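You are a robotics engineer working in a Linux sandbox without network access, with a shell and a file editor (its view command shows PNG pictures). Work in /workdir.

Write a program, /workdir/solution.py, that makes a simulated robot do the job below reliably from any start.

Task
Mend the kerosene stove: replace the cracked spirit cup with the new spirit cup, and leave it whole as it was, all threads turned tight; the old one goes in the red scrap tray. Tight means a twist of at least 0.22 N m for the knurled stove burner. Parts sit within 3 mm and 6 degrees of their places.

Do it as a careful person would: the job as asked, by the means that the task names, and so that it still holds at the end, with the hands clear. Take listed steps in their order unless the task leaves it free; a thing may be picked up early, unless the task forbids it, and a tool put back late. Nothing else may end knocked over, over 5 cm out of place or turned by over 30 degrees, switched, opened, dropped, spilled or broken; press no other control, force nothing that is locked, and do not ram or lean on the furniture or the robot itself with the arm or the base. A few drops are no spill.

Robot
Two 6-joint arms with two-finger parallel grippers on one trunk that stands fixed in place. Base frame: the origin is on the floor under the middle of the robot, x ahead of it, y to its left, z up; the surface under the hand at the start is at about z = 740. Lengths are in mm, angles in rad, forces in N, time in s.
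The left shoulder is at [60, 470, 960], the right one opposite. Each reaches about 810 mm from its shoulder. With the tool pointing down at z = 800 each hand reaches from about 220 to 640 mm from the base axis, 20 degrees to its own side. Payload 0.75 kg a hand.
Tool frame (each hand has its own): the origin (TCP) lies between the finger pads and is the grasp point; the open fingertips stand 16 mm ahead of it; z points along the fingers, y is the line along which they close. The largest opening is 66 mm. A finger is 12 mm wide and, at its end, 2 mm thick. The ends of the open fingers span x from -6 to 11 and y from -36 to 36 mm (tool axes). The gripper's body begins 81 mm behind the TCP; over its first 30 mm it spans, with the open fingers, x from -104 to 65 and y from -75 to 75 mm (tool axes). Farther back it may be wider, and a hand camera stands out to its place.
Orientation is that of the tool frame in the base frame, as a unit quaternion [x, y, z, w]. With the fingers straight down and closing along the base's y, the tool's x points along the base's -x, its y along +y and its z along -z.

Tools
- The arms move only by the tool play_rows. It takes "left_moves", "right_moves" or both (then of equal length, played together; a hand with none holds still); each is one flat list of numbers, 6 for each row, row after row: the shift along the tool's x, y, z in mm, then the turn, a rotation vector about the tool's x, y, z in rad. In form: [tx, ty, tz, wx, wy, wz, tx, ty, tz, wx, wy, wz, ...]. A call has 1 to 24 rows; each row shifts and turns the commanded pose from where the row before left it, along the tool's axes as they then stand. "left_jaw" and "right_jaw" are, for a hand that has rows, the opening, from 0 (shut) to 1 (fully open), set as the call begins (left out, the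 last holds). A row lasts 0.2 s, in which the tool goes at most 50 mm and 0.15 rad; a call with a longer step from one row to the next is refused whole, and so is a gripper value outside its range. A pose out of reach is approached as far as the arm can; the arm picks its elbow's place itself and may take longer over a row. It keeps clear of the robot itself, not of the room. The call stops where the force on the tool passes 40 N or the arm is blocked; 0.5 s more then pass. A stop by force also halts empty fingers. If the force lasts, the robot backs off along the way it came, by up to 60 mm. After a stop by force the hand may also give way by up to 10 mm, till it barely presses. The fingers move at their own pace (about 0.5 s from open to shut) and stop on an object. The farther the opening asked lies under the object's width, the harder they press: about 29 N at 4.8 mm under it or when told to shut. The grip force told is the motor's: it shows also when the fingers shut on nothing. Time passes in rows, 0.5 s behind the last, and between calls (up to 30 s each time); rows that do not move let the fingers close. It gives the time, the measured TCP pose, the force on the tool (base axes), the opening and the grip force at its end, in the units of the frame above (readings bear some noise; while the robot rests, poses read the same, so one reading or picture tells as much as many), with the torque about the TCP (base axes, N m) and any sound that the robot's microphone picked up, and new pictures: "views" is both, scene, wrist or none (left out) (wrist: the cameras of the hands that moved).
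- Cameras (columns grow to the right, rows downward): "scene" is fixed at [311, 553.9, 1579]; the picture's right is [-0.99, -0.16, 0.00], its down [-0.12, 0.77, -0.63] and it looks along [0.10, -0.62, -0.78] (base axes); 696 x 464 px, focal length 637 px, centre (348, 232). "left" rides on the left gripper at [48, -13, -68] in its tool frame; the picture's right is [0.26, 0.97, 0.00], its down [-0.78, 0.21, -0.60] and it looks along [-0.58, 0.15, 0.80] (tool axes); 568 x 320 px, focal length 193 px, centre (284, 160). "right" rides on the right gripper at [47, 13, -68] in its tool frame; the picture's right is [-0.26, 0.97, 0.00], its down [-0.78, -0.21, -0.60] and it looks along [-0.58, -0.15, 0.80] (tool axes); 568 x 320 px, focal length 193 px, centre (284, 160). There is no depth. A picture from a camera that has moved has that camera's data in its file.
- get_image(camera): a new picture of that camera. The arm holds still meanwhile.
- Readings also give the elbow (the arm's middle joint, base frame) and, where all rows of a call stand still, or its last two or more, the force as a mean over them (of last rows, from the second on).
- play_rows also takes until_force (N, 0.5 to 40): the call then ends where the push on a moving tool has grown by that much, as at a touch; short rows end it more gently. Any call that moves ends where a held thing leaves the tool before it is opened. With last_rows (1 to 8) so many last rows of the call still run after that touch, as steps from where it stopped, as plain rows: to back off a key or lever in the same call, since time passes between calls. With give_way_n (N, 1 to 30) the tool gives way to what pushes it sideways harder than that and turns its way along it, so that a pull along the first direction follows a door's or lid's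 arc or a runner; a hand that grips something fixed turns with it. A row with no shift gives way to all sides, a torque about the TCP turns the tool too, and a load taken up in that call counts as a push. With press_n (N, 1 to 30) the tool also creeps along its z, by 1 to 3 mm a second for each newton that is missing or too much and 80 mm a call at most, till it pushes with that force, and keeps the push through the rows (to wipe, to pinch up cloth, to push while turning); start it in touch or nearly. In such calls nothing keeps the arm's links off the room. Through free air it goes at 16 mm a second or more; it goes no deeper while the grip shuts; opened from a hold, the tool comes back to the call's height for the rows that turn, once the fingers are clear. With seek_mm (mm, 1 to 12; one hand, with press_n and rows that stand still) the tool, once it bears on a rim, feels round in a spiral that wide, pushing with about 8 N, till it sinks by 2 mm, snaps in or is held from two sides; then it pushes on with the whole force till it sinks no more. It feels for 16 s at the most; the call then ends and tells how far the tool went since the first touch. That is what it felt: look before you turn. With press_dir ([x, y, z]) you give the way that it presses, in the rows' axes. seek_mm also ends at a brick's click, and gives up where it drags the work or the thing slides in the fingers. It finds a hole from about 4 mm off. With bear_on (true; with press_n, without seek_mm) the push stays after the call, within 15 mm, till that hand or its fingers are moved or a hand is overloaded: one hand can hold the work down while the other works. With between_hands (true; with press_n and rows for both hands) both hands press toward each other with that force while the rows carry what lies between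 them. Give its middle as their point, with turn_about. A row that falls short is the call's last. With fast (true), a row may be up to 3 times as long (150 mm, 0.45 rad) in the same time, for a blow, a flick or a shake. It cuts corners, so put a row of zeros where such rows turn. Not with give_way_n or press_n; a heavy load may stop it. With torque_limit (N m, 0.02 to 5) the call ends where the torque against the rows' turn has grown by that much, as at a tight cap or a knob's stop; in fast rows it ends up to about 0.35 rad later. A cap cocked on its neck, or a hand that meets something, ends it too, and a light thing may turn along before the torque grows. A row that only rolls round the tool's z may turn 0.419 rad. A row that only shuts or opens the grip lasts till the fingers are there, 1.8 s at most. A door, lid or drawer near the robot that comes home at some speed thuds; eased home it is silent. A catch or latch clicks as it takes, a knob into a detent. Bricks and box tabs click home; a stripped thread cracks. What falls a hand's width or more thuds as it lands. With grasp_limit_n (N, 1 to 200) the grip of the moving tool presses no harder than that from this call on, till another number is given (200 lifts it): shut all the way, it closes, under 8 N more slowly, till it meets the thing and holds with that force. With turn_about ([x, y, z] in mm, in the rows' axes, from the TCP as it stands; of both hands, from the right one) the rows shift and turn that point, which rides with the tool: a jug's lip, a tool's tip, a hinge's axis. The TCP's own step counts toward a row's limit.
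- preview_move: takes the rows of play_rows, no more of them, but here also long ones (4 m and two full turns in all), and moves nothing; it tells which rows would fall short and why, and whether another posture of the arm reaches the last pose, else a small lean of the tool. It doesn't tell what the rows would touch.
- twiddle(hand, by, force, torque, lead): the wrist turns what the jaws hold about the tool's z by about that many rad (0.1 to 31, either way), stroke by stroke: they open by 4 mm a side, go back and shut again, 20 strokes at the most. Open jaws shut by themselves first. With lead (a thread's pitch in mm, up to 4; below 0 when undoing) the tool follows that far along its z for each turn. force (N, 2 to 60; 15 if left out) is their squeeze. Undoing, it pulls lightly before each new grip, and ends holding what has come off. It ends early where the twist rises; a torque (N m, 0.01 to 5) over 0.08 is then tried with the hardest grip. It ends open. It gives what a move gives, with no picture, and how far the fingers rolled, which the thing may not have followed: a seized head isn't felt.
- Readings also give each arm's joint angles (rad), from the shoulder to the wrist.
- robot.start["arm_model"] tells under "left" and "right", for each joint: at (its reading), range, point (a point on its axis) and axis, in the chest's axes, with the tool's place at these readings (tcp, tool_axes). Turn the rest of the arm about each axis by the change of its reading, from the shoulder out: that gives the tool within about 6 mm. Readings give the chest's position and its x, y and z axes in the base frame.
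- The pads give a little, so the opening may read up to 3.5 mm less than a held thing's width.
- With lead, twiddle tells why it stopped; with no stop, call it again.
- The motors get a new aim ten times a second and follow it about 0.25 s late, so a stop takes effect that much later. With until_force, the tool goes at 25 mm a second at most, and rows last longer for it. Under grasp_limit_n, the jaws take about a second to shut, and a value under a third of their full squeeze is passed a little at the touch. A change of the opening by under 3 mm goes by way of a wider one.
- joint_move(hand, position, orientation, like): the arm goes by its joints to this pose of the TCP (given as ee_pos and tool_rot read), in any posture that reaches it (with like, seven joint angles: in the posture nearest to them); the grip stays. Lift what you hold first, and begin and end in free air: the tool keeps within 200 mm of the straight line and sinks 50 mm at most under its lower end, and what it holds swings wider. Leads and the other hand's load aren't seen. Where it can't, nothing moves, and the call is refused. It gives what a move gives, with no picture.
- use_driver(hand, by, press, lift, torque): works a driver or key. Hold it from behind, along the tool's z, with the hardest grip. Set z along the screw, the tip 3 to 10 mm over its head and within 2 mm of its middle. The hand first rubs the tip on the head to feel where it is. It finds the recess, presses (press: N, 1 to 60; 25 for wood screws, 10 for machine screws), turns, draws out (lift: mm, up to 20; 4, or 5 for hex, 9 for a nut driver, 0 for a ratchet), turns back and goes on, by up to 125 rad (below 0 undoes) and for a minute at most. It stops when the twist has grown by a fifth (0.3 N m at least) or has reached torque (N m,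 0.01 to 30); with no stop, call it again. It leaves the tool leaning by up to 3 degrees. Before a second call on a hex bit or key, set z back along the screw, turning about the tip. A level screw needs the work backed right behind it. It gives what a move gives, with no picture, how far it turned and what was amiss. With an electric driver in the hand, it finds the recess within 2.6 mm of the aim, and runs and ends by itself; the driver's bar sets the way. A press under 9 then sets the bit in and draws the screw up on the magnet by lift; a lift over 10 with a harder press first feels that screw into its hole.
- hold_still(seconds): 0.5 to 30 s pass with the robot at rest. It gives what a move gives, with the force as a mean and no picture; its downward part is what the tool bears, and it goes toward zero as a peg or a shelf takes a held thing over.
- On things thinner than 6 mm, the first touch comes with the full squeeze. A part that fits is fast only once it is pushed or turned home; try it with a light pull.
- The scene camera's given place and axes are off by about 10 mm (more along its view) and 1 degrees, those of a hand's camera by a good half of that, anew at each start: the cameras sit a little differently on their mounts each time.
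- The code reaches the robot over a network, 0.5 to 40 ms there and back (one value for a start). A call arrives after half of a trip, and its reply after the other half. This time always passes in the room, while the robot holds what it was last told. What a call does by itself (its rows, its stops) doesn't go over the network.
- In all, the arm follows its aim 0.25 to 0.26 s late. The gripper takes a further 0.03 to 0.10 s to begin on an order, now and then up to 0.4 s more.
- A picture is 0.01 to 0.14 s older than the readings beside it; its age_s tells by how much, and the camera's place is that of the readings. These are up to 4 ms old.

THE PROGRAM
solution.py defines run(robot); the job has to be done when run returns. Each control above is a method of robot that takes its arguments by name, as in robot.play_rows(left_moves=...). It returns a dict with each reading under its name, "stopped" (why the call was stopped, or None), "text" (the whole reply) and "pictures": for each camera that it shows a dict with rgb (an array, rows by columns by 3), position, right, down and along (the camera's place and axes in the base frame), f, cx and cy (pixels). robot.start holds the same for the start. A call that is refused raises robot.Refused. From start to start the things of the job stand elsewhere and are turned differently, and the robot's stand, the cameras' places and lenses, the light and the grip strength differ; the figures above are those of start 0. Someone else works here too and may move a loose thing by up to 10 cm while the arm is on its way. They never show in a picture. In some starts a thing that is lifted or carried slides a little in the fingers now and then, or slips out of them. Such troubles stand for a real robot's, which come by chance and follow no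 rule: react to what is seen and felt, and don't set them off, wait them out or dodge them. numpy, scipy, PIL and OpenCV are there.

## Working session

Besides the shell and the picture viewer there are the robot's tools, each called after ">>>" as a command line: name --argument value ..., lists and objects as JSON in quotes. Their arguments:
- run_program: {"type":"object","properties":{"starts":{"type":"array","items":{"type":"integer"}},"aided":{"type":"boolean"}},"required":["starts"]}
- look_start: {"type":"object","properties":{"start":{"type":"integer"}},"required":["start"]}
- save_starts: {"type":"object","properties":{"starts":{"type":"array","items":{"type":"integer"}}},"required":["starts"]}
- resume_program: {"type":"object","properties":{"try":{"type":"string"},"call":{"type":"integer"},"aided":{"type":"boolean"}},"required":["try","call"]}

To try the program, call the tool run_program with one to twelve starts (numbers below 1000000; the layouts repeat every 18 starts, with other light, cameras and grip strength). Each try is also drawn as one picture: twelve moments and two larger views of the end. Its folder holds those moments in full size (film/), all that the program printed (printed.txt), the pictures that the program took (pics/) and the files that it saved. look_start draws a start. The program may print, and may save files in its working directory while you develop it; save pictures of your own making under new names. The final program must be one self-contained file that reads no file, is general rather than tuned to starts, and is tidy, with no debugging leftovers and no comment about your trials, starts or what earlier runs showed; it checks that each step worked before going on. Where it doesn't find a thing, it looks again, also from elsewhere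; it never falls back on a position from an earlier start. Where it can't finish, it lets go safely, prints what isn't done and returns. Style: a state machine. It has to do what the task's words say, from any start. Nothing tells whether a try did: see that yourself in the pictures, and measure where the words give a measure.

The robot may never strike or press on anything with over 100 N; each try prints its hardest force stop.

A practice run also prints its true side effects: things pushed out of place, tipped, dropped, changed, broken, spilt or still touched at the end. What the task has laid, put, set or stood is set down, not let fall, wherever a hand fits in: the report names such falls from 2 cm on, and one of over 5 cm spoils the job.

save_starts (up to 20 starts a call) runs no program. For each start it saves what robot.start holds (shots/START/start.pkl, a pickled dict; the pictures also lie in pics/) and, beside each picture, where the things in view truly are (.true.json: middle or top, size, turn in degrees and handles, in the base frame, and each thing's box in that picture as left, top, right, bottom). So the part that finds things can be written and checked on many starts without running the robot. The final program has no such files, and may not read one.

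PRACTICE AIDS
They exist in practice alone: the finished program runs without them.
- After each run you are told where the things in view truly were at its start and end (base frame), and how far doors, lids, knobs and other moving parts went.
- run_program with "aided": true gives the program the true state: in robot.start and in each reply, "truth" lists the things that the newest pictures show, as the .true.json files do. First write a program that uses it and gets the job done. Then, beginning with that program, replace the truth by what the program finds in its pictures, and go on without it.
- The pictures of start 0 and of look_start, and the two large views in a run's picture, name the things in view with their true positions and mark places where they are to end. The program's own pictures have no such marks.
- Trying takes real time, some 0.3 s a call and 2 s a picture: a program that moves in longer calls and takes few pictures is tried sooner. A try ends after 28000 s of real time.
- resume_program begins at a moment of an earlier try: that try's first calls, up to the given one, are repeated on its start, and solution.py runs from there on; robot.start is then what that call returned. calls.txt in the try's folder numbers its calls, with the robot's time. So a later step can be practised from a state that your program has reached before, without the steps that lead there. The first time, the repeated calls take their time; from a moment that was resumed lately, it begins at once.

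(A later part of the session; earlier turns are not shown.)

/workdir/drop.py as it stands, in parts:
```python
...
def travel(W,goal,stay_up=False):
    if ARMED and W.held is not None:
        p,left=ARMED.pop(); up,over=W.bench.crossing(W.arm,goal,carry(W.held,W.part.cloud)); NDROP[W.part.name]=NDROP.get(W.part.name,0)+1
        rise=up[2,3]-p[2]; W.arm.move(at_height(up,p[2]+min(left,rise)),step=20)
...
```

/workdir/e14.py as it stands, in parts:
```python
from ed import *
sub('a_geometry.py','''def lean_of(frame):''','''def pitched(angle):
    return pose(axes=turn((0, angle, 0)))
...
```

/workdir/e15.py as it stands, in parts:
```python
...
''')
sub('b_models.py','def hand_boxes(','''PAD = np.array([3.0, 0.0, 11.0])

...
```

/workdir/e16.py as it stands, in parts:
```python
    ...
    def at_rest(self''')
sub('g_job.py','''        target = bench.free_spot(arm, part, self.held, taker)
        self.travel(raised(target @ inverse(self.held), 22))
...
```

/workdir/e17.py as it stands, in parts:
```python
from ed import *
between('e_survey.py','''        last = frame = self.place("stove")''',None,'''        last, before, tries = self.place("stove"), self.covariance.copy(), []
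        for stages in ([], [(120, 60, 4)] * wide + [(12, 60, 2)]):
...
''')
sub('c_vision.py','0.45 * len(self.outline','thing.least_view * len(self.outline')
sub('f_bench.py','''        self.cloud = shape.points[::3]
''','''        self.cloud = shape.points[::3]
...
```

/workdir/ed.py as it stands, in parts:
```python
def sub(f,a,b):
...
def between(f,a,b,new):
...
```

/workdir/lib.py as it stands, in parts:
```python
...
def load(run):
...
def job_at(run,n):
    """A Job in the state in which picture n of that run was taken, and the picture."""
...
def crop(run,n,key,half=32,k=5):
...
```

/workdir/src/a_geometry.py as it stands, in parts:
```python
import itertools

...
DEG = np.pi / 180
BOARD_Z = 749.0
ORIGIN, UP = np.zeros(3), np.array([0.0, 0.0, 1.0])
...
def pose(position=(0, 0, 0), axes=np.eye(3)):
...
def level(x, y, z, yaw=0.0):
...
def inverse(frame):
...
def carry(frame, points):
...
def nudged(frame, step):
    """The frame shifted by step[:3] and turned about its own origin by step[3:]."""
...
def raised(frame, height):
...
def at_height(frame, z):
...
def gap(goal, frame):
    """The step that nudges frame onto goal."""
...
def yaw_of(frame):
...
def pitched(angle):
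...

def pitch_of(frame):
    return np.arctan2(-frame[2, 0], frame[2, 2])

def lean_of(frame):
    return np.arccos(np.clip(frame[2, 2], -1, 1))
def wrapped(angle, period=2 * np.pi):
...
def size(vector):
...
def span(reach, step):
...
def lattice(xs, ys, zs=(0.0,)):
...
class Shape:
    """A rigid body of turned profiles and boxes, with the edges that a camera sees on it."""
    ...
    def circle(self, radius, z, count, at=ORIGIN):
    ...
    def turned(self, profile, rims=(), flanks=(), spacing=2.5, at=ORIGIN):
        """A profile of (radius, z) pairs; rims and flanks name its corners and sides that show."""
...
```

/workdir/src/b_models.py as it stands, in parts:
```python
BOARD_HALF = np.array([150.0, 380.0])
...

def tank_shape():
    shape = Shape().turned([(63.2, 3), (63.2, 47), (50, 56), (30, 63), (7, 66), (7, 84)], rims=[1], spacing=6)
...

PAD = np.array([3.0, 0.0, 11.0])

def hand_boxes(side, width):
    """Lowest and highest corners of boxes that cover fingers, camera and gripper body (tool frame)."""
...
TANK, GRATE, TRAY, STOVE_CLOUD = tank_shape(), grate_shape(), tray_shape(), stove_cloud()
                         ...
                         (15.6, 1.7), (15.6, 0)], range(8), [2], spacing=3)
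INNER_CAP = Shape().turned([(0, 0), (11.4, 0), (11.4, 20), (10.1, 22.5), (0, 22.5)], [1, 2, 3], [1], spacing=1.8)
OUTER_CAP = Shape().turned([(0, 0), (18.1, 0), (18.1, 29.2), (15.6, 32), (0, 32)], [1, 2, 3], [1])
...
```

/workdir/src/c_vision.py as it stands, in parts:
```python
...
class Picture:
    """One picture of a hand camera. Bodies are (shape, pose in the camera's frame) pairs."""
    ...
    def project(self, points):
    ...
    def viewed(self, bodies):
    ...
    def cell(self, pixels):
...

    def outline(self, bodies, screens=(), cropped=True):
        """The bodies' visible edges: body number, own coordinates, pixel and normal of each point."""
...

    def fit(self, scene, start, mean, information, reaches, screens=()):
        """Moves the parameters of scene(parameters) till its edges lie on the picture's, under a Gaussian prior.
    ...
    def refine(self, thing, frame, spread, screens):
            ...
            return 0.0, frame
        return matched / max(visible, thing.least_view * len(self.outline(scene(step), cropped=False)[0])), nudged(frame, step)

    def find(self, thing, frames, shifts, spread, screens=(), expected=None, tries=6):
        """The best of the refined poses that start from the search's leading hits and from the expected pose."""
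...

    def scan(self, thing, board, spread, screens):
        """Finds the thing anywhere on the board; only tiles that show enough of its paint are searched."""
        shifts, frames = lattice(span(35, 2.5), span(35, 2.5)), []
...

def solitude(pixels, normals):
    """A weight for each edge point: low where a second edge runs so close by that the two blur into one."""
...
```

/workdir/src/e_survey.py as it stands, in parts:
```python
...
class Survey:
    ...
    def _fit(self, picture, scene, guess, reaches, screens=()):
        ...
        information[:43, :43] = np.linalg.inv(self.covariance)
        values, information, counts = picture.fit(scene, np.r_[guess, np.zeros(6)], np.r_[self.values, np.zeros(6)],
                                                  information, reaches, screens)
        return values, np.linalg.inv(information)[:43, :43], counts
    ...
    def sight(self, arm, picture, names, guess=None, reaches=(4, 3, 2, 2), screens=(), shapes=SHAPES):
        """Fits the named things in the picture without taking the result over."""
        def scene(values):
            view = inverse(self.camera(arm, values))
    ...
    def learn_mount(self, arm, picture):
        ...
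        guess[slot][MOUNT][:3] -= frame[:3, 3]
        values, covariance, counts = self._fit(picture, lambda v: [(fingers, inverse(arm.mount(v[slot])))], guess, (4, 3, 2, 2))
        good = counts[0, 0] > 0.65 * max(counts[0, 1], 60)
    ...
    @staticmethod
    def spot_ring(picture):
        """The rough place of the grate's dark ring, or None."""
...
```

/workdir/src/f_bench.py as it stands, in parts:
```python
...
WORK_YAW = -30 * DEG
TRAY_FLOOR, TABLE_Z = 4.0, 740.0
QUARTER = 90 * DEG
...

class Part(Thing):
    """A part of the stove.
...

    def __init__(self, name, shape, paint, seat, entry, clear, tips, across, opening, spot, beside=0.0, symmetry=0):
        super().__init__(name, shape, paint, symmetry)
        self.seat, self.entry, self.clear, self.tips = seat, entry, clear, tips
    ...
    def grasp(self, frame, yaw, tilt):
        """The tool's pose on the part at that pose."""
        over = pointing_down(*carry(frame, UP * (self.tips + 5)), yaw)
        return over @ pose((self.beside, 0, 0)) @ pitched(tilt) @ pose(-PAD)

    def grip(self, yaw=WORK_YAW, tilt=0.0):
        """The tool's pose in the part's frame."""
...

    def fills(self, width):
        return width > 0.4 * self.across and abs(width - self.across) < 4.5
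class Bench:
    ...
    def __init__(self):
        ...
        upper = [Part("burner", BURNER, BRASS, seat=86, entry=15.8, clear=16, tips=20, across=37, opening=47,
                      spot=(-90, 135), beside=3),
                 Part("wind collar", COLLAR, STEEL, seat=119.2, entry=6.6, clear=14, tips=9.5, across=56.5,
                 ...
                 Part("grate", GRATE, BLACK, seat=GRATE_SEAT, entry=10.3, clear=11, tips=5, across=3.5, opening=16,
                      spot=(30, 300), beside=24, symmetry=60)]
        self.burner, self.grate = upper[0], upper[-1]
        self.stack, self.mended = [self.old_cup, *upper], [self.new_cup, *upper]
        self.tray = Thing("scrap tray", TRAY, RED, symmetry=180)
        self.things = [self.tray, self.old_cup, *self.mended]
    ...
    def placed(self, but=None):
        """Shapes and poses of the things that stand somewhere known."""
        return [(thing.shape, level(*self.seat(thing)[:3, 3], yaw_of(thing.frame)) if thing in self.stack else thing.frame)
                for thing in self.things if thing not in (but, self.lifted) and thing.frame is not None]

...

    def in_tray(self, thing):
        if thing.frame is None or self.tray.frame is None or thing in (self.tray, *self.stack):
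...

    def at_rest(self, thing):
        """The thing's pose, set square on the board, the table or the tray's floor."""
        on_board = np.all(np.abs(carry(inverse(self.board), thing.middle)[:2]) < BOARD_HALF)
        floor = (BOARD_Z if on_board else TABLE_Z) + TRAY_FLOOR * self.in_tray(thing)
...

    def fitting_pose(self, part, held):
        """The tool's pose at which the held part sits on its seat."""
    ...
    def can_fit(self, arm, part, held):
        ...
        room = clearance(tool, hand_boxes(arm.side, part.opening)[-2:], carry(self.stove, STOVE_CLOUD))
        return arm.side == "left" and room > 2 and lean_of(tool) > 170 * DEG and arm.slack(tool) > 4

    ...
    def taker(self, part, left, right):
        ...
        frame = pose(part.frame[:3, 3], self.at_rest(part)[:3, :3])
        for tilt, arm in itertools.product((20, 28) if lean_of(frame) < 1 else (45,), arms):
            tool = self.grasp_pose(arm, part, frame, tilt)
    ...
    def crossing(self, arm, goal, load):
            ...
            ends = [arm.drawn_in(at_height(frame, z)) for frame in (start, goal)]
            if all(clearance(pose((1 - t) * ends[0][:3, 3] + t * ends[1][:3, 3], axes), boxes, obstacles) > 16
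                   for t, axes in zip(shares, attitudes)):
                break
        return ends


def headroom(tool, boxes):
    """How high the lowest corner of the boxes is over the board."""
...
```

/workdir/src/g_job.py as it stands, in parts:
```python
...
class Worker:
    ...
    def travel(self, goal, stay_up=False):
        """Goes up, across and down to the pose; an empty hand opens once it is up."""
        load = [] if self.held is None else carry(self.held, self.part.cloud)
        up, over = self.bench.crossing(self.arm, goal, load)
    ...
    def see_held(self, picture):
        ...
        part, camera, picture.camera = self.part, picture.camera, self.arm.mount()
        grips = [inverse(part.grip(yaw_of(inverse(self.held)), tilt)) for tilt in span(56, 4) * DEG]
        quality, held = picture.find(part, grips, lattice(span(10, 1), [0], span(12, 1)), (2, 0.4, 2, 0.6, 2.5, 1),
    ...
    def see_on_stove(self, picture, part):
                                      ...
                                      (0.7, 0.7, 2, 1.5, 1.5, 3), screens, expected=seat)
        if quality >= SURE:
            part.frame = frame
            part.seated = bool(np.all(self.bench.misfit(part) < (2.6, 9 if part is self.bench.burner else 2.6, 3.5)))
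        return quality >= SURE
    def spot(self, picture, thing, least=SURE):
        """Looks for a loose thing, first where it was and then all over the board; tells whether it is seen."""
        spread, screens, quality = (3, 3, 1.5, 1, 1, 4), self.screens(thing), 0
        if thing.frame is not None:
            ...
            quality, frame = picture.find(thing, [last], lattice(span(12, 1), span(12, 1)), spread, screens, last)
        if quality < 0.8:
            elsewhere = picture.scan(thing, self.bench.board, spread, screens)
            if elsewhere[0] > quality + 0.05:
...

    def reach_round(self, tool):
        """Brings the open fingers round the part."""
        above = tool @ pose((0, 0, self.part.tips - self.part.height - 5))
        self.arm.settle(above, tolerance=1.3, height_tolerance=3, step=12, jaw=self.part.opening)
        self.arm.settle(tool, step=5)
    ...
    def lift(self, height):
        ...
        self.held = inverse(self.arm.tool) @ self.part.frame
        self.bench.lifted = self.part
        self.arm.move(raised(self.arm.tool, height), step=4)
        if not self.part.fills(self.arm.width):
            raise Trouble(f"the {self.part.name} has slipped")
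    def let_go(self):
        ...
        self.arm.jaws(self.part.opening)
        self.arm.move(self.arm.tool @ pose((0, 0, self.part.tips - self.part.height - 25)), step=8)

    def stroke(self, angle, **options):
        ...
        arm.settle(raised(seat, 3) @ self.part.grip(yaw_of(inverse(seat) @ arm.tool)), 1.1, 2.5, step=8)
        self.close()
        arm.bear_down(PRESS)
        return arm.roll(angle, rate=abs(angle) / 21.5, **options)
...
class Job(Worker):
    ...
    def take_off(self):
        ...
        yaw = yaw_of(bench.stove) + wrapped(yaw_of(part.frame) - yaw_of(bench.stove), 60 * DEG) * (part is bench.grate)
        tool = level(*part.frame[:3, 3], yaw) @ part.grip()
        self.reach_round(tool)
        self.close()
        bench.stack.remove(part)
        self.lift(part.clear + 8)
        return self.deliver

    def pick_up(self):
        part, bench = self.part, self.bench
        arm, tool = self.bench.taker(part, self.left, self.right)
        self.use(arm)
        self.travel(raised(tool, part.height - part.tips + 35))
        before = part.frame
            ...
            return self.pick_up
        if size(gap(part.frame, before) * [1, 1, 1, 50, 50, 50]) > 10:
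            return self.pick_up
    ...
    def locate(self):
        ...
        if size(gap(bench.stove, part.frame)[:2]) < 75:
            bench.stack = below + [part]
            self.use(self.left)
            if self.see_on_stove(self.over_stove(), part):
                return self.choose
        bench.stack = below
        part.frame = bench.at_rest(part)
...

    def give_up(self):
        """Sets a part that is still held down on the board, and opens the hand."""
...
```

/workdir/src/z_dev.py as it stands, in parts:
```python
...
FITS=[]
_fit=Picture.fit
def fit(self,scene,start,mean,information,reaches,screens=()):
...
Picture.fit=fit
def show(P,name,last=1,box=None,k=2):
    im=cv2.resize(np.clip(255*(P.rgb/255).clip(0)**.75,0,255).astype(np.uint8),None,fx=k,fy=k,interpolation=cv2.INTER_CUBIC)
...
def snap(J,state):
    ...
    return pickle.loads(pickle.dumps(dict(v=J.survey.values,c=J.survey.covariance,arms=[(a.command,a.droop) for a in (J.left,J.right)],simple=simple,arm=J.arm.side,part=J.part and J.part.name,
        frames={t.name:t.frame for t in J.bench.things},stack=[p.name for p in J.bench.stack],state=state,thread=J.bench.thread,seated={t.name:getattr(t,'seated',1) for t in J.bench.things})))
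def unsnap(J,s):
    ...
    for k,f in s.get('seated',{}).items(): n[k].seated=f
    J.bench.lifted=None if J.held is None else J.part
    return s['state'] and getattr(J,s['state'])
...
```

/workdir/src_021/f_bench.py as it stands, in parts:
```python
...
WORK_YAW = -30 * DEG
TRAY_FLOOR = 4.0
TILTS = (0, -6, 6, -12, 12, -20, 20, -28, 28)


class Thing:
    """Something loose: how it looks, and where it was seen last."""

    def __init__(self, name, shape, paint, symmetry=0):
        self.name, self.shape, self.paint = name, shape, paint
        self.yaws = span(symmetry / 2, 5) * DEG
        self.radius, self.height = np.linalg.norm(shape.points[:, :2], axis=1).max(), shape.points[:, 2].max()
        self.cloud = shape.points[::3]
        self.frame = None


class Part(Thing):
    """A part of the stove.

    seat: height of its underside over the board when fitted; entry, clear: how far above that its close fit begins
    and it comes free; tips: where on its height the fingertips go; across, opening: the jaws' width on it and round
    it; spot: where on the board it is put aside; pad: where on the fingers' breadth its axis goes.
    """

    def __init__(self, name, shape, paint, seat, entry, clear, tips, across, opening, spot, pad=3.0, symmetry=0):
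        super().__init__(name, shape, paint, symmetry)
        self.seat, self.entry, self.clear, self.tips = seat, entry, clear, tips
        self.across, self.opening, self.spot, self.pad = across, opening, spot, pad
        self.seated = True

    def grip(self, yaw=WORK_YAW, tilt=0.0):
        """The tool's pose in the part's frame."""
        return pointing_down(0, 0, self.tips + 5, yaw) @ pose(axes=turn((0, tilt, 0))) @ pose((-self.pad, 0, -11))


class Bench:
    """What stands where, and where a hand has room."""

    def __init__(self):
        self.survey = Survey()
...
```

View /workdir/v/a.png

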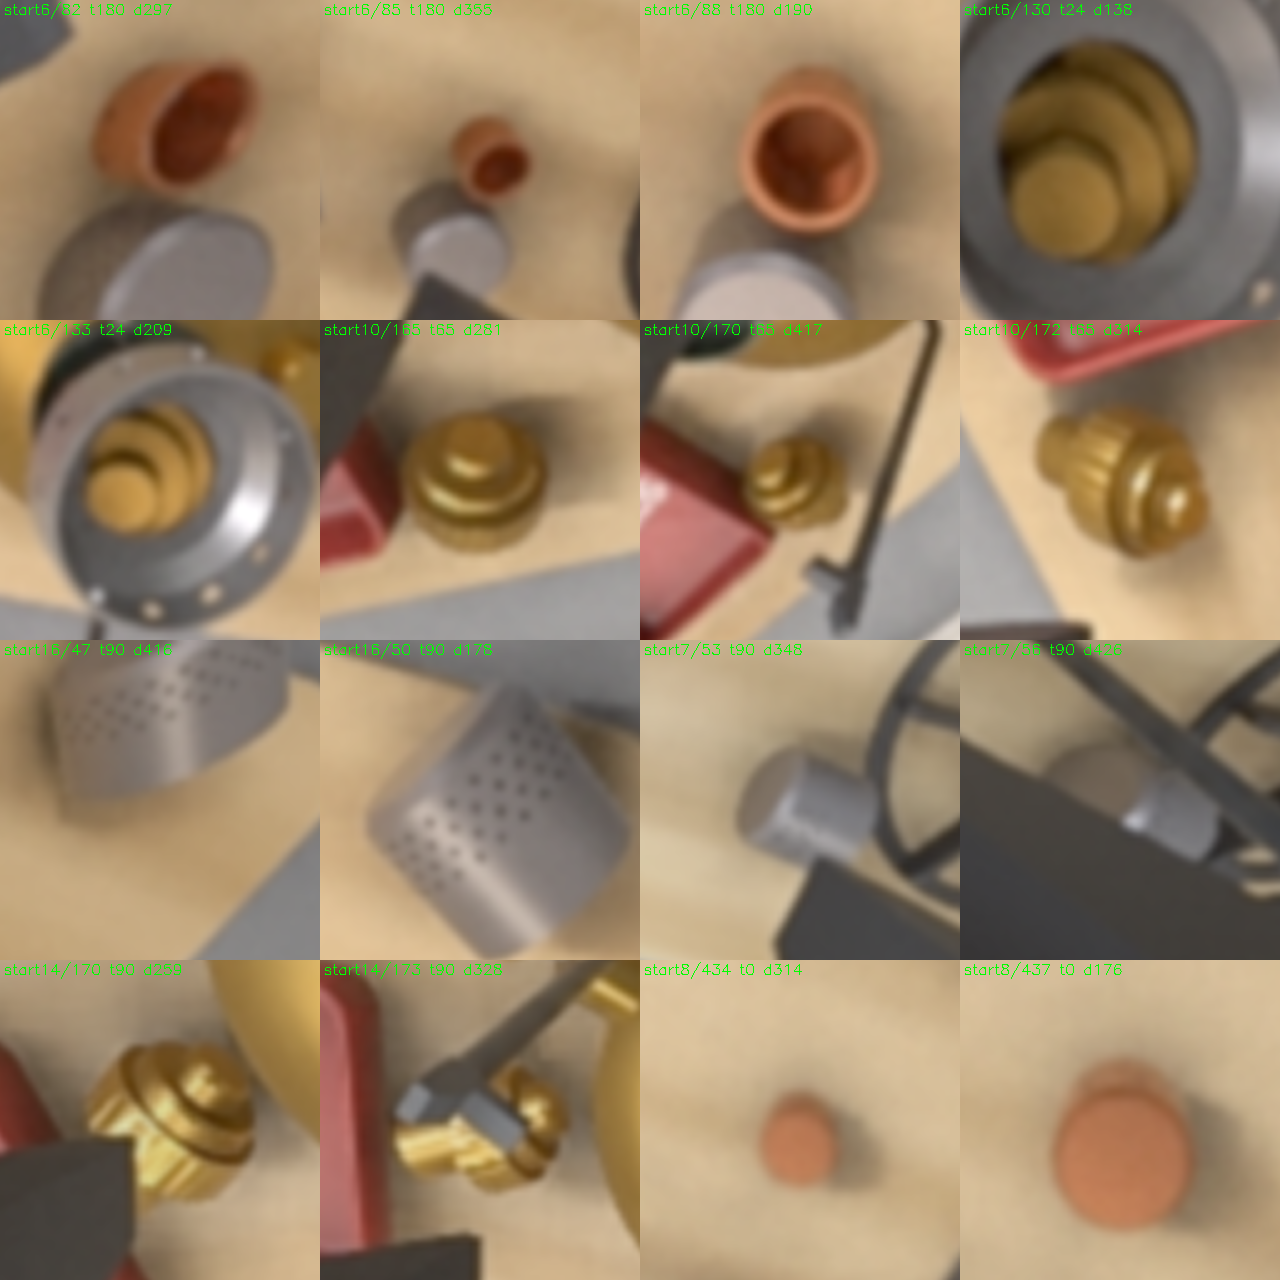

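```bash
cd /workdir && cat > e18.py <<'E'
from ed import *
between('a_geometry.py','def pitch_of','def lean_of','''def heading(frame):
    """The yaw toward which the frame leans, or its own yaw if it hardly leans."""
    return np.arctan2(frame[1, 2], frame[0, 2]) if size(frame[:2, 2]) > 0.14 else yaw_of(frame)


''')
sub('b_models.py','''INNER_CAP = Shape().turned([(0, 0), (11.4, 0)''','''INNER_CAP = Shape().turned([(0, 0), (11.4, 0)''')
between('c_vision.py','''        return matched / max(visible, thing''','''    def find(''','''        quality = matched / max(visible, thing.least_view * len(self.outline(scene(step), cropped=False)[0]))
        if thing.fallen and thing.shape in (INNER_CAP, OUTER_CAP) and self.wrong_end(thing, scene(step)[0][1]):
            quality *= 0.7
        return quality, nudged(frame, step)

    def wrong_end(self, cap, frame):
        """Whether the cap's end that faces the camera belies the pose; only its open end is dark inside the rim."""
        facing = frame[:3, 2] @ frame[:3, 3] / size(frame[:3, 3])
        rings = [Shape().circle(share * cap.radius, cap.height * (facing < 0), 24).points for share in (0.5, 0.9)]
        inside, rim = np.median(self.rgb[self.cell(self.project(carry(frame, rings)))][..., 1], axis=1)
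        return abs(facing) > 0.6 and (inside < 0.7 * rim) != (facing > 0)

''')
between('c_vision.py','''        """Finds the thing anywhere on the board''','''def solitude''','''        """Finds the thing anywhere on or by the board; only tiles that show enough of its paint are searched."""
        shifts, frames = lattice(span(35, 2.5), span(35, 2.5)), []
        for tile in carry(board, lattice(span(210 if thing.fallen else 140, 70), span(420, 70))):
            pixels = self.project(carry(inverse(self.camera), tile + UP * thing.height / 2 + shifts))
            if self.shows(pixels, thing.paint).sum() * 2.5 ** 2 > 0.25 * min(thing.radius, 40) ** 2:
                frames += [thing.resting(floor_under(tile, board), *attitude) for attitude in thing.attitudes()]
        return self.find(thing, frames, shifts, spread, screens, tries=30 if thing.fallen else 10)


''')
sub('b_models.py','''def tank_shape():''','''def floor_under(point, board):
    on_board = np.all(np.abs(carry(inverse(board), point)[:2]) < BOARD_HALF)
    return np.array([*point[:2], BOARD_Z if on_board else TABLE_Z])


def tank_shape():''')
sub('a_geometry.py','BOARD_Z = 749.0','BOARD_Z, TABLE_Z = 749.0, 740.0')
between('f_bench.py','TRAY_FLOOR, TABLE_Z','class Part','''TRAY_FLOOR = 4.0
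ASKEW = 8 * DEG


def tilts(most):
    """The angles, in degrees, by which a hand may be tilted from the vertical."""
    return [tilt for tilt in (0, -6, 6, -12, 12, -20, 20, -28, 28, -42, 42, -48, 48) if abs(tilt) <= most]


class Thing:
    """Something loose: how it looks, at which leans (degrees) it can rest, and where it was seen last."""

    def __init__(self, name, shape, paint, symmetry=0, rests=(0, 90, 180)):
        self.name, self.shape, self.paint, self.rests = name, shape, paint, np.array(rests)
        self.yaws = span(symmetry / 2, 5) * DEG
        self.radius, self.height = np.linalg.norm(shape.points[:, :2], axis=1).max(), shape.points[:, 2].max()
        self.least_view = 0.25 if shape is GRATE else 0.45
        self.frame, self.fallen = None, False

    @property
    def middle(self):
        return carry(self.frame, UP * self.height / 2)

    def centred(self, middle, yaw, lean):
        return level(*middle, yaw) @ pitched(lean) @ pose(-UP * self.height / 2)

    def resting(self, place, yaw, lean):
        """The pose at which the thing touches the floor, with its middle over that place on it."""
        frame = self.centred(place, yaw, lean)
        return raised(frame, place[2] - min(frame[2, 3], carry(frame, self.shape.points)[:, 2].min()))

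    def attitudes(self):
        """The yaws and leans in which it is to be looked for."""
        return [(yaw, lean * DEG) for lean in (self.rests if self.fallen else [0])
                for yaw in (span(180, 20)[1:] * DEG if lean % 180 else self.yaws[::2])]


''')
sub('f_bench.py','''beside=0.0, symmetry=0):
        super().__init__(name, shape, paint, symmetry)''','''beside=0.0, **looks):
        super().__init__(name, shape, paint, **looks)''')
sub('f_bench.py','beside=3)','beside=3, rests=(0, 63, 90, 129, 180))')
sub('f_bench.py','symmetry=60)','symmetry=60, rests=[0])')
sub('f_bench.py','symmetry=180)','symmetry=180, rests=[0])')
between('f_bench.py','''        on_board = np.all''','''    def fitting_pose''','''        floor = floor_under(thing.middle, self.board) + UP * TRAY_FLOOR * self.in_tray(thing)
        lean = min(thing.rests * DEG, key=lambda rest: abs(rest - lean_of(thing.frame)))
        return thing.resting(floor, heading(thing.frame) if lean else yaw_of(thing.frame), lean)

    def skew(self, part, angle):
        """How many degrees from the right way up that angle leaves the part; scrap may as well be upside down."""
        return min(angle, 180 - angle) if part is self.old_cup else angle

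    def best_pose(self, arm, part, choices, opening, suits=lambda tool: True):
        """Of (cost, tool pose) pairs, the cheapest pose that suits, is within reach and leaves room, or None."""
        leaflet = carry(self.board, lattice([BOARD_HALF[0] + 55], span(380, 20), [30, 90, 150, 210]))
        obstacles, boxes = np.vstack([self.obstacles(part), leaflet]), hand_boxes(arm.side, opening)
        least, best = np.inf, None
        for cost, tool in sorted(choices, key=lambda choice: choice[0]):
            if cost >= least:
                break
            if arm.slack(tool) > 4 and headroom(tool, boxes[-2:]) > 3:
                room = min(clearance(tool, boxes, obstacles), headroom(tool, boxes[-2:]),
                           np.linalg.norm(arm.forearm(tool)[:, None] - obstacles, axis=2).min() - FOREARM_RADIUS)
                cost += 3 * max(22 - room, 0) + 30 * max(7 - room, 0)
                if room > (0.5 if part.fallen else 3) and cost < least and arm.reaches(tool) and suits(tool):
                    least, best = cost, tool
        return best

    def grasp_pose(self, arm, part, frame, most_tilt, most_skew=180):
        """How to grasp the part at that pose, as nearly along its axis as may be, or None."""
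        yaws = yaw_of(frame) + WORK_YAW + span(180, 60 if part is self.grate else 10) * DEG
        if np.sin(lean_of(frame)) > ASKEW and part is not self.grate:
            yaws = heading(frame) + np.array([0, np.pi])
        choices = []
        for yaw, tilt in itertools.product(yaws, tilts(most_tilt)):
            tool = part.grasp(frame, yaw, tilt * DEG)
            skew = self.skew(part, slant(inverse(tool) @ frame))
            if skew <= most_skew:
                choices.append((abs(wrapped(yaw - WORK_YAW)) / DEG / 3 + 8 * skew, tool))
        return self.best_pose(arm, part, choices, part.opening)

    def release_pose(self, arm, part, held, places, rest, most_tilt, suits=lambda tool: True):
        """How to set the held part down, leaning by about rest, at one of these places (best the first), or None."""
        square = level(0, 0, 0, -yaw_of(inverse(held))) @ inverse(held)
        rest = max((rest, -rest), key=lambda lean: lean_of(pitched(lean * DEG) @ square))
        ahead, choices = WORK_YAW if arm.side == "left" else -WORK_YAW, []
        for tilt in tilts(most_tilt):
            tool = part.resting(ORIGIN, ahead, (rest + tilt) * DEG) @ square
            choices += [(15 * number + abs(yaw) / 6 + 10 * abs(tilt), level(*place, yaw * DEG) @ tool)
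                        for number, place in enumerate(places) for yaw in span(180, 15)]
        return self.best_pose(arm, part, choices, part.opening, suits)

    def free_spot(self, arm, part, held, taker):
        """A pose on the bare board at which the arm can set the part down and the taker can pick it up, or None.

        A part that is held too skew to be stood up is laid so that the next grasp is a better one.
        """
        spots = carry(self.board, lattice(*(np.arange(-half, half, 12) for half in BOARD_HALF - part.radius - 10)))
        room = np.linalg.norm(spots[:, None, :2] - self.obstacles(part)[:, :2], axis=2).min(1) - part.radius
        costs = np.linalg.norm(spots - carry(self.board, (*part.spot, 0)), axis=1) + 6 * np.maximum(40 - room, 0)
        spots = spots[room > 18][np.argsort(costs[room > 18])]

        def suits(tool):
            return self.grasp_pose(taker, part, tool @ held, 48 if skew else tilt, skew - 35 if skew else 28) is not None

        for rest, tilt in itertools.product(part.rests[np.abs(part.rests - slant(held)) < 54], (0, 12, 20)):
            skew = self.skew(part, rest)
            grips = [(spot, level(*spot) @ part.grip()) for spot in spots]
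            near = [spot for spot, grip in grips if min(arm.slack(grip), taker.slack(grip) + 2.5 * tilt) > 12]
            for spot in near[:20] + near[20::15]:
                tool = self.release_pose(arm, part, held, [spot], rest, 6, suits)
                if tool is not None:
                    return tool @ held
        return None

    def tray_pose(self, arm, held, most_tilt=28):
        """How to set the cracked cup down in the tray, or None."""
        toward = np.sign(carry(inverse(self.tray.frame), arm.shoulder)) * [16, 8, 0]
        places = carry(self.tray.frame, np.outer([0, 0.5, 1], toward) + UP * TRAY_FLOOR)
        return self.release_pose(arm, self.old_cup, held, places, 180 * (slant(held) > 90), most_tilt)

''')
sub('f_bench.py','''def headroom(''','''def slant(held):
    """By how many degrees a held part's axis is off the fingers."""
    return 180 - lean_of(held) / DEG


def headroom(''')
sub('f_bench.py','lean_of(tool) > 170 * DEG','slant(held) < 10')
sub('f_bench.py','(20, 28) if lean_of(frame) < 1 else (45,)','(20, 28) if lean_of(frame) < ASKEW else [48]')
between('f_bench.py','''            if all(clearance(pose((1 - t)''','''                break
        return ends''','''            way = (pose((1 - t) * ends[0][:3, 3] + t * ends[1][:3, 3], axes) for t, axes in zip(shares, attitudes))
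            if all(min(clearance(tool, boxes, obstacles), headroom(tool, boxes)) > 16 for tool in way):
''')
sub('f_bench.py','''if thing in self.stack else thing.frame)
''','''
                 if thing in self.stack and thing.seated else thing.frame)
''')
sub('f_bench.py','yaw_of(thing.frame)) \n','yaw_of(thing.frame))\n')
sub('g_job.py','self.part.cloud','self.part.shape.points')
sub('g_job.py','''[inverse(part.grip(yaw_of(inverse(self.held)), tilt)) for tilt''','''[pose(PAD) @ pitched(tilt) @ pose(-PAD) @ self.held for tilt''')
sub('g_job.py','''        if quality >= SURE:
            part.frame = frame
''','''        if quality < 0.8 and part.fallen:
            frames = [part.centred(seat[:3, 3] + UP * part.height / 2, yaw, lean) @ level(0, 0, 0, yaw_of(seat) - yaw)
                      for lean in np.arange(8, 90, 15) * DEG for yaw in span(180, 15 / np.sin(lean))[1:] * DEG]
            askew = picture.find(part, frames, lattice(span(20, 2.5), span(20, 2.5), np.arange(0, 30, 6)),
                                 (3, 3, 4, 8, 8, 8), screens, tries=20)
            if askew[0] > quality + 0.08:
                quality, frame = askew
        if quality >= SURE:
            part.frame = frame
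''')
sub('g_job.py','''        if quality < 0.8:
            elsewhere''','''        if quality < 0.8 or thing.fallen:
            elsewhere''')
sub('g_job.py','(3, 3, 1.5, 1, 1, 4)','(3, 3, 1.5, 1, 1, 8)')
sub('g_job.py','''        above = tool @ pose((0, 0, self.part.tips - self.part.height - 5))
        self.arm.settle(above,''','''        self.arm.settle(self.part.backed_off(tool, 5),''')
sub('g_job.py','self.arm.move(self.arm.tool @ pose((0, 0, self.part.tips - self.part.height - 25)), step=8)','self.arm.move(self.part.backed_off(self.arm.tool, 25), step=8)')
sub('g_job.py','self.travel(raised(tool, part.height - part.tips + 35))','self.travel(part.backed_off(tool, 35))')
sub('f_bench.py','''    def fills(''','''    def backed_off(self, tool, distance):
        """The tool's pose, drawn back along the fingers till their tips are that far behind the part."""
        overlap = FINGERTIP - carry(inverse(tool) @ self.frame, self.shape.points)[:, 2].min()
        return tool @ pose((0, 0, -distance - np.clip(overlap, 0, 35)))

    def fills(''')
sub('b_models.py','PAD = np.array([3.0, 0.0, 11.0])','PAD, FINGERTIP = np.array([3.0, 0.0, 11.0]), 16.0')
sub('g_job.py','''        tool = level(*part.frame[:3, 3], yaw) @ part.grip()
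        self.reach_round(tool)
''','''        tool = part.grasp(part.frame, yaw + WORK_YAW, 0)
        if lean_of(part.frame) > ASKEW:
            tool = bench.grasp_pose(self.left, part, part.frame, 28)
            if tool is None:
                raise Trouble(f"no hand gets at the {part.name}")
            self.travel(part.backed_off(tool, 20))
        self.reach_round(tool)
''')
between('f_bench.py','''        over = pointing_down(*carry''','''    def grip(''','''        aside = carry(pointing_down(0, 0, 0, yaw), (self.beside, 0, 0)) @ frame[:3, :3] * [1, 1, 0]
        return pointing_down(*carry(frame, aside + UP * (self.tips + 5)), yaw) @ pitched(tilt) @ pose(-PAD)

''')
between('g_job.py','''        if size(gap(part.frame, before) *''','''        self.close()
        self.lift(12)''','''        if size(gap(part.frame, before)[:3]) + 50 * size((part.frame - before)[:3, 2]) > 10:
            return self.pick_up
        frame, tilt = pose(part.frame[:3, 3], bench.at_rest(part)[:3, :3]), np.arcsin(tool[2, 0])
        self.reach_round(part.grasp(frame, yaw_of(tool) + wrapped(heading(frame) - heading(before), 60 * DEG), tilt))
''')
sub('g_job.py','''            return self.deliver
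        self.let_go()
        return self.locate

    def locate''','''            return self.deliver
        part.fallen = True
        self.let_go()
        return self.locate

    def locate''')
sub('g_job.py','''            if self.see_on_stove(self.over_stove(), part):
                return self.choose''','''            if self.see_on_stove(self.over_stove(), part):
                part.fallen = not part.seated
                return self.choose''')
sub('g_job.py','''            bench.stack = below + [part]
''','''            bench.stack, part.fallen = below + [part], True
''')
E
python3 e18.py; sed -i 's/W.part.cloud/W.part.shape.points/' drop.py; sed -i "s/seated={t.name:getattr(t,'seated',1) for t in J.bench.things}/seated={t.name:getattr(t,'seated',1) for t in J.bench.things},fallen={t.name:t.fallen for t in J.bench.things}/; s/^    J.bench.lifted=None/    for k,f in s.get('fallen',{}).items(): n[k].fallen=f\n    J.bench.lifted=None/" src/z_dev.py
sed -i "s/def fr(f): return '-' if f is None else .*/def fr(f): return '-' if f is None else '%s lean %.1f yaw %.1f'%(f[:3,3].round(1),lean_of(f)\/DEG,heading(f)\/DEG)/" src/z_dev.py
cat > t17.py <<'E'
from lib import *
print(np.arcsin((pointing_down(0,0,0,1)@pitched(.3))[2,0]))
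for r,n0,key,m in (('023_start6',82,'inner',3),('023_start10',165,'burner',3),('023_start16',44,'outer',2),('023_start7',53,'outer',2),('021_start14',168,'burner',3),('023_start8',434,'inner',2),('023_start8',245,'burner',2),('023_start8',359,'collar',2)):
    for n in [n for n in sorted(load(r)[1]) if n0<=n<n0+25 and crop(r,n,key) is not None][:m]:
        J,P=job_at(r,n); p=[t for t in J.bench.things if key in t.name][0]; p.fallen=True; p.frame=None; t=time.time()
        J.spot(P,p,LIKELY); print(r,n,'%.0fs'%(time.time()-t),p.frame is not None and p.middle.round(),[(v['centre'],v.get('tilt')) for k,v in P.truth.items() if key in k])
for r,n,key in (('023_start6',130,'collar'),('023_start6',82,'inner'),('023_start10',165,'burner'),('023_start7',53,'outer'),('023_start3',36,'grate'),('021_start14',170,'burner')):
    J,P=job_at(r,n); p=[t for t in J.bench.things if key in t.name][0]; p.fallen=True; t=time.time()
    print(r,n,J.see_on_stove(P,p),'%.0fs'%(time.time()-t),(p.middle-J.bench.stove[:3,3]*[1,1,0]).round(1))
E
python3 t17.py
```

```text
0.3
    find 82 inner cap 140 q 0.70 [457.4 254.7 769.8] lean 177.3 yaw -0.3
023_start6 82 1s [457. 255. 759.] [([456.0, 245.0, 760.0], 180)]
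    find 85 inner cap 240 q 0.70 [458.1 254.4 770.8] lean 178.4 yaw 0.0
023_start6 85 1s [458. 254. 760.] [([456.0, 245.0, 760.0], 180)]
    find 88 inner cap 120 q 0.73 [456.6 254.8 770. ] lean 177.2 yaw 0.1
023_start6 88 1s [456. 254. 759.] [([456.0, 245.0, 760.0], 180)]
    find 165 burner 784 q 0.59 [296.5 -58.5 767.7] lean 89.7 yaw -105.0
023_start10 165 9s [290. -81. 768.] [([483.0, 27.0, 768.0], 65)]
    find 170 burner 616 q 0.50 [605.7 208.8 775.2] lean 129.1 yaw -84.9
023_start10 170 7s [607. 191. 760.] [([483.0, 27.0, 768.0], 65)]
    find 172 burner 784 q 0.54 [597.8 189.1 775.2] lean 128.4 yaw 57.3
023_start10 172 8s [608. 205. 761.] [([483.0, 27.0, 768.0], 65)]
    find 47 outer cap 700 q 0.48 [635.3 195.5 758.9] lean 90.0 yaw -94.2
023_start16 47 6s [634. 180. 759.] [([294.0, 473.0, 767.0], 90)]
    find 50 outer cap 580 q 0.89 [238.8 487.5 758. ] lean 87.7 yaw 179.8
023_start16 50 5s [223. 488. 759.] [([294.0, 473.0, 767.0], 90)]
    find 53 outer cap 780 q 0.71 [657.8  46.9 758.8] lean 89.9 yaw 35.9
023_start7 53 6s [671.  56. 759.] [([494.0, 341.0, 767.0], 90)]
    find 56 outer cap 780 q 0.81 [492.9 324.1 767.4] lean 90.0 yaw 160.9
023_start7 56 6s [478. 329. 767.] [([494.0, 341.0, 767.0], 90)]
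    find 170 burner 672 q 0.52 [620.9 123.  775. ] lean 129.3 yaw -174.1
021_start14 170 6s [603. 121. 760.] [([426.0, -15.0, 768.0], 90)]
    find 173 burner 672 q 0.77 [ 344.4 -108.7  784.9] lean 128.6 yaw -85.2
021_start14 173 6s [ 346. -127.  770.] [([426.0, -15.0, 768.0], 90)]
    find 176 burner 896 q 0.56 [ 332.9 -113.3  785.2] lean 130.0 yaw -77.3
021_start14 176 7s [ 337. -131.  770.] [([426.0, -15.0, 768.0], 90)]
    find 434 inner cap 120 q 0.75 [406.  389.5 749.2] lean 0.8 yaw -0.0
023_start8 434 1s [406. 389. 760.] [([402.0, 400.0, 760.0], 0)]
    find 437 inner cap 60 q 0.81 [405.2 390.7 750.4] lean 0.8 yaw 0.0
023_start8 437 1s [405. 391. 762.] [([402.0, 400.0, 760.0], 0)]
    find 245 burner 392 q 0.60 [344.3 349.  796.1] lean 178.4 yaw 0.1
023_start8 245 3s [344. 350. 772.] [([340.0, 358.0, 772.0], 0)]
    find 248 burner 280 q 0.66 [344.1 351.3 798.6] lean 178.5 yaw 0.4
023_start8 248 3s [344. 351. 775.] [([340.0, 358.0, 772.0], 0)]
    find 359 wind collar 580 q 0.68 [322.  528.  747.8] lean 1.7 yaw 0.0
023_start8 359 9s [322. 528. 759.] [([314.0, 537.0, 760.0], 0)]
    find 362 wind collar 500 q 0.69 [320.8 529.2 749.6] lean 1.7 yaw 0.0
023_start8 362 9s [321. 529. 761.] [([314.0, 537.0, 760.0], 0)]
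    find 130 wind collar 1 q 0.32 [456.6  93.  869.3] lean 2.2 yaw 1.6
    find 130 wind collar 94 q 0.84 [455.4  94.5 870.4] lean 24.9 yaw 112.5
023_start6 130 True 4s [ -4.2  10.2 880.9]
    find 82 inner cap 1 q 0.03 [457.9  89.1 874.9] lean 0.0 yaw 1.2
    find 82 inner cap 94 q 0.00 [454.3  70.3 903.4] lean 53.0 yaw -172.2
023_start6 82 False 0s [ -6.5  25.3 940.1]
    find 165 burner 1 q 0.13 [390.6 130.3 846.4] lean 0.3 yaw -0.4
    find 165 burner 94 q 0.39 [372.3 144.2 851.3] lean 79.3 yaw -87.7
023_start10 165 False 3s [ -0.1   0.5 947.3]
    find 53 outer cap 1 q 0.49 [446.2 121.  874.7] lean 2.9 yaw -0.8
    find 53 outer cap 94 q 0.79 [461.3 116.3 900.5] lean 91.9 yaw 62.2
023_start7 53 True 2s [ 18.5   7.9 900. ]
    find 36 grate 13 q 0.16 [450.5 185.7 906.3] lean 0.6 yaw -29.4
    find 36 grate 94 q 0.52 [443.5 175.2 918.7] lean 55.6 yaw 0.2
023_start3 36 False 5s [ -2.   60.7 949.6]
    find 170 burner 1 q 0.23 [404.7  84.5 836.3] lean 1.0 yaw 0.7
    find 170 burner 94 q 0.38 [379.9 102.6 854. ] lean 70.6 yaw -80.4
021_start14 170 False 3s [ -1.4   1.8 963.6]
```

```bash
cd /workdir && cat > e19.py <<'E'
from ed import *
sub('a_geometry.py','import itertools','import copy\nimport itertools')
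sub('c_vision.py','''    def outline(self''','''    def without(self, bodies):
        """The same picture, with the turned bodies among these left out."""
        rest = copy.copy(self)
        rest.clear = self.clear.copy()
        for shape, frame in self.viewed(bodies):
            for at, r0, z0, r1, z1 in shape.cones:
                points = carry(frame, Shape().circle(r0, z0, 16, at).circle(r1, z1, 16, at).points)
                if points[:, 2].min() > 20:
                    rest.blank(points, 2)
        return rest

    def outline(self''')
between('c_vision.py','    def fit(self','    def wrong_end','''    def evidence(self, scene, values, reach, screens):
        """For each visible edge point of scene(values, self): its body, offset, weight and derivatives."""
        owner, own, pixels, normals = self.outline(scene(values, self), self.viewed(screens))
        jacobian = np.zeros((len(own), len(values)))
        if not len(own):
            return owner, np.zeros(0), np.zeros(0), jacobian
        offsets, found = self.match(pixels, normals, reach)
        for i, step in enumerate(np.eye(len(values)) * 1e-4):
            frames = np.array([frame for _, frame in scene(values + step, self)])[owner]
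            moved = self.project(np.einsum("nij,nj->ni", frames[:, :3, :3], own) + frames[:, :3, 3])
            jacobian[:, i] = ((moved - pixels) * normals).sum(1) / 1e-4
        return owner, offsets, found * solitude(pixels, normals) / (1 + (3 * offsets / reach) ** 2) / 0.7 ** 2, jacobian

''')
between('c_vision.py','    def find(self','    def scan','''    def find(self, thing, frames, shifts, spread, screens=(), expected=None, tries=6, others=()):
        """The best of the poses that start from the search's leading hits and from the expected pose.

        Other pictures of the same thing share in refining and judging them.
        """
        hits = self.rank(thing.shape, frames, shifts, 2, paint=thing.paint, least=0.5)[:tries]
        found = [refine([self, *others], thing, frame, spread, screens) for _, frame in hits]
        if expected is not None:
            quality, frame = refine([self, *others], thing, expected, spread, screens)
            found.append((quality + 0.03, frame))
        return max(found, key=lambda entry: entry[0], default=(0.0, None))

''')
sub('c_vision.py','span(210 if thing.fallen else 140, 70)','np.arange(-210, 141, 70)')
sub('c_vision.py','''        return self.find(thing, frames, shifts, spread, screens, tries=30 if thing.fallen else 10)

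''','''        return self.find(thing, frames, shifts, spread, screens, tries=20 if thing.fallen else 10)


def fit_edges(pictures, scene, start, mean, information, reaches, screens=()):
    """Moves the values of scene(values, picture) till its edges lie on the pictures', under a Gaussian prior.

    Gives the values, their information matrix, and per body the numbers of matched and of visible points.
    """
    values = np.array(start, float)
    for reach in reaches:
        evidence = [picture.evidence(scene, values, reach, screens) for picture in pictures]
        owner, offsets, weights, jacobian = (np.concatenate(column) for column in zip(*evidence))
        posterior = information + jacobian.T @ (jacobian * weights[:, None])
        change = np.linalg.solve(posterior, jacobian.T @ (weights * offsets) + information @ (mean - values))
        values += change
    matched = (weights > 0) & (np.abs(offsets - jacobian @ change) < 1.0)
    bodies = range(len(scene(values, pictures[0])))
    return values, posterior, np.array([(matched[owner == i].sum(), (owner == i).sum()) for i in bodies])


def refine(pictures, thing, frame, spread, screens):
    """From 0 to 1, how well the pictures bear out the thing near that pose (spread: mm and degrees), and where."""
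    def scene(step, picture):
        return picture.viewed([(thing.shape, nudged(frame, step))])

    prior, first = np.diag((np.array(spread) * [1, 1, 1, DEG, DEG, DEG]) ** -2), pictures[0]
    step, _, counts = fit_edges(pictures, scene, np.zeros(6), np.zeros(6), prior, (4, 4, 3, 3, 2, 2), screens)
    _, _, pixels, _ = first.outline(scene(step, first), first.viewed(screens), cropped=False)
    if min(len(pixels), counts[0, 1]) < 8 or first.painted(pixels, thing.paint) < 0.2:
        return 0.0, frame
    whole = len(pictures) * len(first.outline(scene(step, first), cropped=False)[0])
    quality = counts[0, 0] / max(counts[0, 1], thing.least_view * whole)
    if thing.fallen and thing.shape in (INNER_CAP, OUTER_CAP):
        quality *= 0.8 ** sum(picture.wrong_end(thing, scene(step, picture)[0][1]) for picture in pictures)
    return quality, nudged(frame, step)

''')
sub('e_survey.py','''picture.fit(scene, np.r_[guess, np.zeros(6)], np.r_[self.values, np.zeros(6)],
                                                  information, reaches, screens)''','''fit_edges([picture], scene, np.r_[guess, np.zeros(6)],
                                                np.r_[self.values, np.zeros(6)], information, reaches, screens)''')
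sub('e_survey.py','def scene(values):','def scene(values, _):')
sub('e_survey.py','lambda v: [(','lambda v, _: [(')
between('g_job.py','''        if quality < 0.8 and part.fallen:''','''    def spot''','''        if quality >= SURE:
            self.bench.note_on_stove(part, frame)
        return quality >= SURE

''')
sub('f_bench.py','''    def in_tray(''','''    def note_on_stove(self, part, frame):
        part.frame = frame
        part.seated = bool(np.all(self.misfit(part) < (2.6, 9 if part is self.burner else 2.6, 3.5)))

    def in_tray(''')
between('g_job.py','''        if quality < 0.8 or thing.fallen:''','''    def reach_round''','''        if quality < 0.8:
            elsewhere = (picture.without(screens) if thing.fallen else picture).scan(thing, self.bench.board, spread, screens)
            if elsewhere[0] > quality + 0.05 and (quality < least or thing.distance(elsewhere[1], frame) > 8):
                quality, frame = elsewhere
        if quality >= least:
            thing.frame = frame
        return quality >= least

    def look_at(self, point, height, yaw, slope=0.3):
        self.travel(pointing_down(*point + UP * height, yaw * DEG) @ pose((slope * height - 28, 0, 0)), stay_up=True)
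        return self.arm.look()

    def examine(self, part, frames, heights, spread):
        """Looks at a fallen part from three sides; gives the pose near one of the frames that fits best, or None."""
        middle = carry(frames[0], UP * part.height / 2)
        pictures = [self.look_at(middle, 100, yaw, 0.55) for yaw in (-90, 0, 90)]
        shifts, screens = lattice(span(20, 2), span(20, 2), heights), self.screens(part)
        quality, frame = max((picture.find(part, frames, shifts, spread, screens, frames[0], 12,
                                           [other for other in pictures if other is not picture])
                              for picture in pictures), key=lambda entry: entry[0])
        return frame if quality >= SURE else None

    def search(self, thing):
        """Looks for a loose thing from one viewpoint after another, and from close by at whatever resembles it."""
        self.use(self.arm)
        board = self.bench.board
        near = carry(board, (-60, -150, 0)) if thing.frame is None else floor_under(thing.middle, board)
        points = carry(board, lattice([-80, 70], [-270, -110, 110, 270]))
        for number, point in enumerate([near, *sorted(points, key=lambda point: size(point - near))]):
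            yaw = (0, -60, 60)[number % 3]
            if not self.spot(self.look_at(point, 250, yaw), thing, LIKELY):
                continue
            if thing.fallen:
                floor = self.bench.floor(thing)
                frames = [thing.resting(floor, *attitude) for attitude in thing.attitudes()]
                thing.frame = self.examine(thing, frames, [0], (3, 3, 1, 2, 2, 10))
                if thing.frame is not None:
                    return
            elif self.spot(self.look_at(thing.frame[:3, 3], 120, yaw), thing):
                return
        thing.fallen = True
        raise Trouble(f"the {thing.name} is not to be seen")

''')
sub('f_bench.py','''    def centred(''','''    def distance(self, one, other):
        """How far the thing's middle at one pose is from that at the other."""
        return size(carry(one - other, UP * self.height / 2))

    def centred(''')
between('f_bench.py','''    def at_rest(''','''    def skew''','''    def floor(self, thing):
        """The point under the thing on the board, the table or the tray's floor."""
        return floor_under(thing.middle, self.board) + UP * TRAY_FLOOR * self.in_tray(thing)

    def at_rest(self, thing):
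        """The thing's pose, set square on the floor."""
        lean = min(thing.rests * DEG, key=lambda rest: abs(rest - lean_of(thing.frame)))
        return thing.resting(self.floor(thing), heading(thing.frame) if lean else yaw_of(thing.frame), lean)

''')
between('g_job.py','''        part.fallen = True
        self.let_go()''','''    def give_up''','''        part.fallen |= self.held is not None
        if part.frame is not None:
            self.let_go()
        return self.locate

    def locate(self):
        """Finds out where the part that the hand has left has come to rest."""
        part, bench = self.part, self.bench
        below = [other for other in bench.stack if other is not part]
        if part.frame is None or size(gap(bench.stove, part.frame)[:2]) < 75:
            part.frame = bench.seat(part) if part.frame is None else part.frame
            bench.stack, part.seated = below + [part], True
            self.use(self.left)
            if self.see_on_stove(self.over_stove(), part) and part.seated and not part.fallen:
                return self.choose
            frame = self.examine(part, bench.askew_poses(part), np.arange(0, 30, 6), (3, 3, 4, 8, 8, 8))
            part.fallen = True
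            if frame is not None:
                bench.note_on_stove(part, frame)
                return self.choose
            part.frame = at_height(bench.stove, BOARD_Z)
        bench.stack = below
        part.frame = bench.at_rest(part)
        self.search(part)
        return self.choose

    def inspect(self):
        """A last look into the tray."""
        self.part = self.bench.old_cup
        self.search(self.bench.tray)
        self.search(self.part)
        return None if self.bench.in_tray(self.part) else self.choose

''')
sub('f_bench.py','''    def note_on_stove(''','''    def askew_poses(self, part):
        """The part's seat, and the ways in which it may lean there."""
        seat = self.seat(part)
        middle, leans = carry(seat, UP * part.height / 2), np.arange(8, 20 if part is self.grate else 100, 15) * DEG
        return [seat] + [part.centred(middle, yaw, lean) @ level(0, 0, 0, yaw_of(seat) - yaw)
                         for lean in leans for yaw in span(180, 15 / np.sin(lean))[1:] * DEG]

    def note_on_stove(''')
sub('g_job.py','''        self.bench.lifted = self.part
''','''        self.bench.lifted = self.part
        self.part.fallen = slant(self.held) > 10 and self.part.fallen
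''')
sub('g_job.py','at_height(bench.stove, BOARD_Z)','bench.stove')
between('z_dev.py','_fit=Picture.fit','def show(','''_fit=fit_edges
def fit_edges(pictures,*a,**k):
    r=_fit(pictures,*a,**k); pictures[0].counts=r[2]
    return r
''')
E
python3 e19.py; sed -i '/^for r,n,key in/,$d' t17.py; python3 t17.py | grep -v "^    find"
```

```text
0.3
023_start6 82 1s [457. 254. 759.] [([456.0, 245.0, 760.0], 180)]
023_start6 85 1s [458. 254. 760.] [([456.0, 245.0, 760.0], 180)]
023_start6 88 0s [456. 254. 762.] [([456.0, 245.0, 760.0], 180)]
023_start10 165 2s [471.  24. 772.] [([483.0, 27.0, 768.0], 65)]
023_start10 170 2s [472.  26. 772.] [([483.0, 27.0, 768.0], 65)]
023_start10 172 2s [474.  22. 768.] [([483.0, 27.0, 768.0], 65)]
023_start16 47 3s [304. 470. 767.] [([294.0, 473.0, 767.0], 90)]
023_start16 50 3s [223. 488. 759.] [([294.0, 473.0, 767.0], 90)]
023_start7 53 3s [496. 344. 767.] [([494.0, 341.0, 767.0], 90)]
023_start7 56 3s [596. -68. 767.] [([494.0, 341.0, 767.0], 90)]
021_start14 170 1s [426.  -6. 772.] [([426.0, -15.0, 768.0], 90)]
021_start14 173 1s [425. -11. 770.] [([426.0, -15.0, 768.0], 90)]
021_start14 176 1s [448.  -8. 770.] [([426.0, -15.0, 768.0], 90)]
023_start8 434 1s [406. 389. 760.] [([402.0, 400.0, 760.0], 0)]
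023_start8 437 0s [405. 391. 762.] [([402.0, 400.0, 760.0], 0)]
023_start8 245 1s [344. 350. 772.] [([340.0, 358.0, 772.0], 0)]
023_start8 248 1s [344. 351. 775.] [([340.0, 358.0, 772.0], 0)]
023_start8 359 5s [322. 528. 759.] [([314.0, 537.0, 760.0], 0)]
023_start8 362 4s [321. 529. 761.] [([314.0, 537.0, 760.0], 0)]
```

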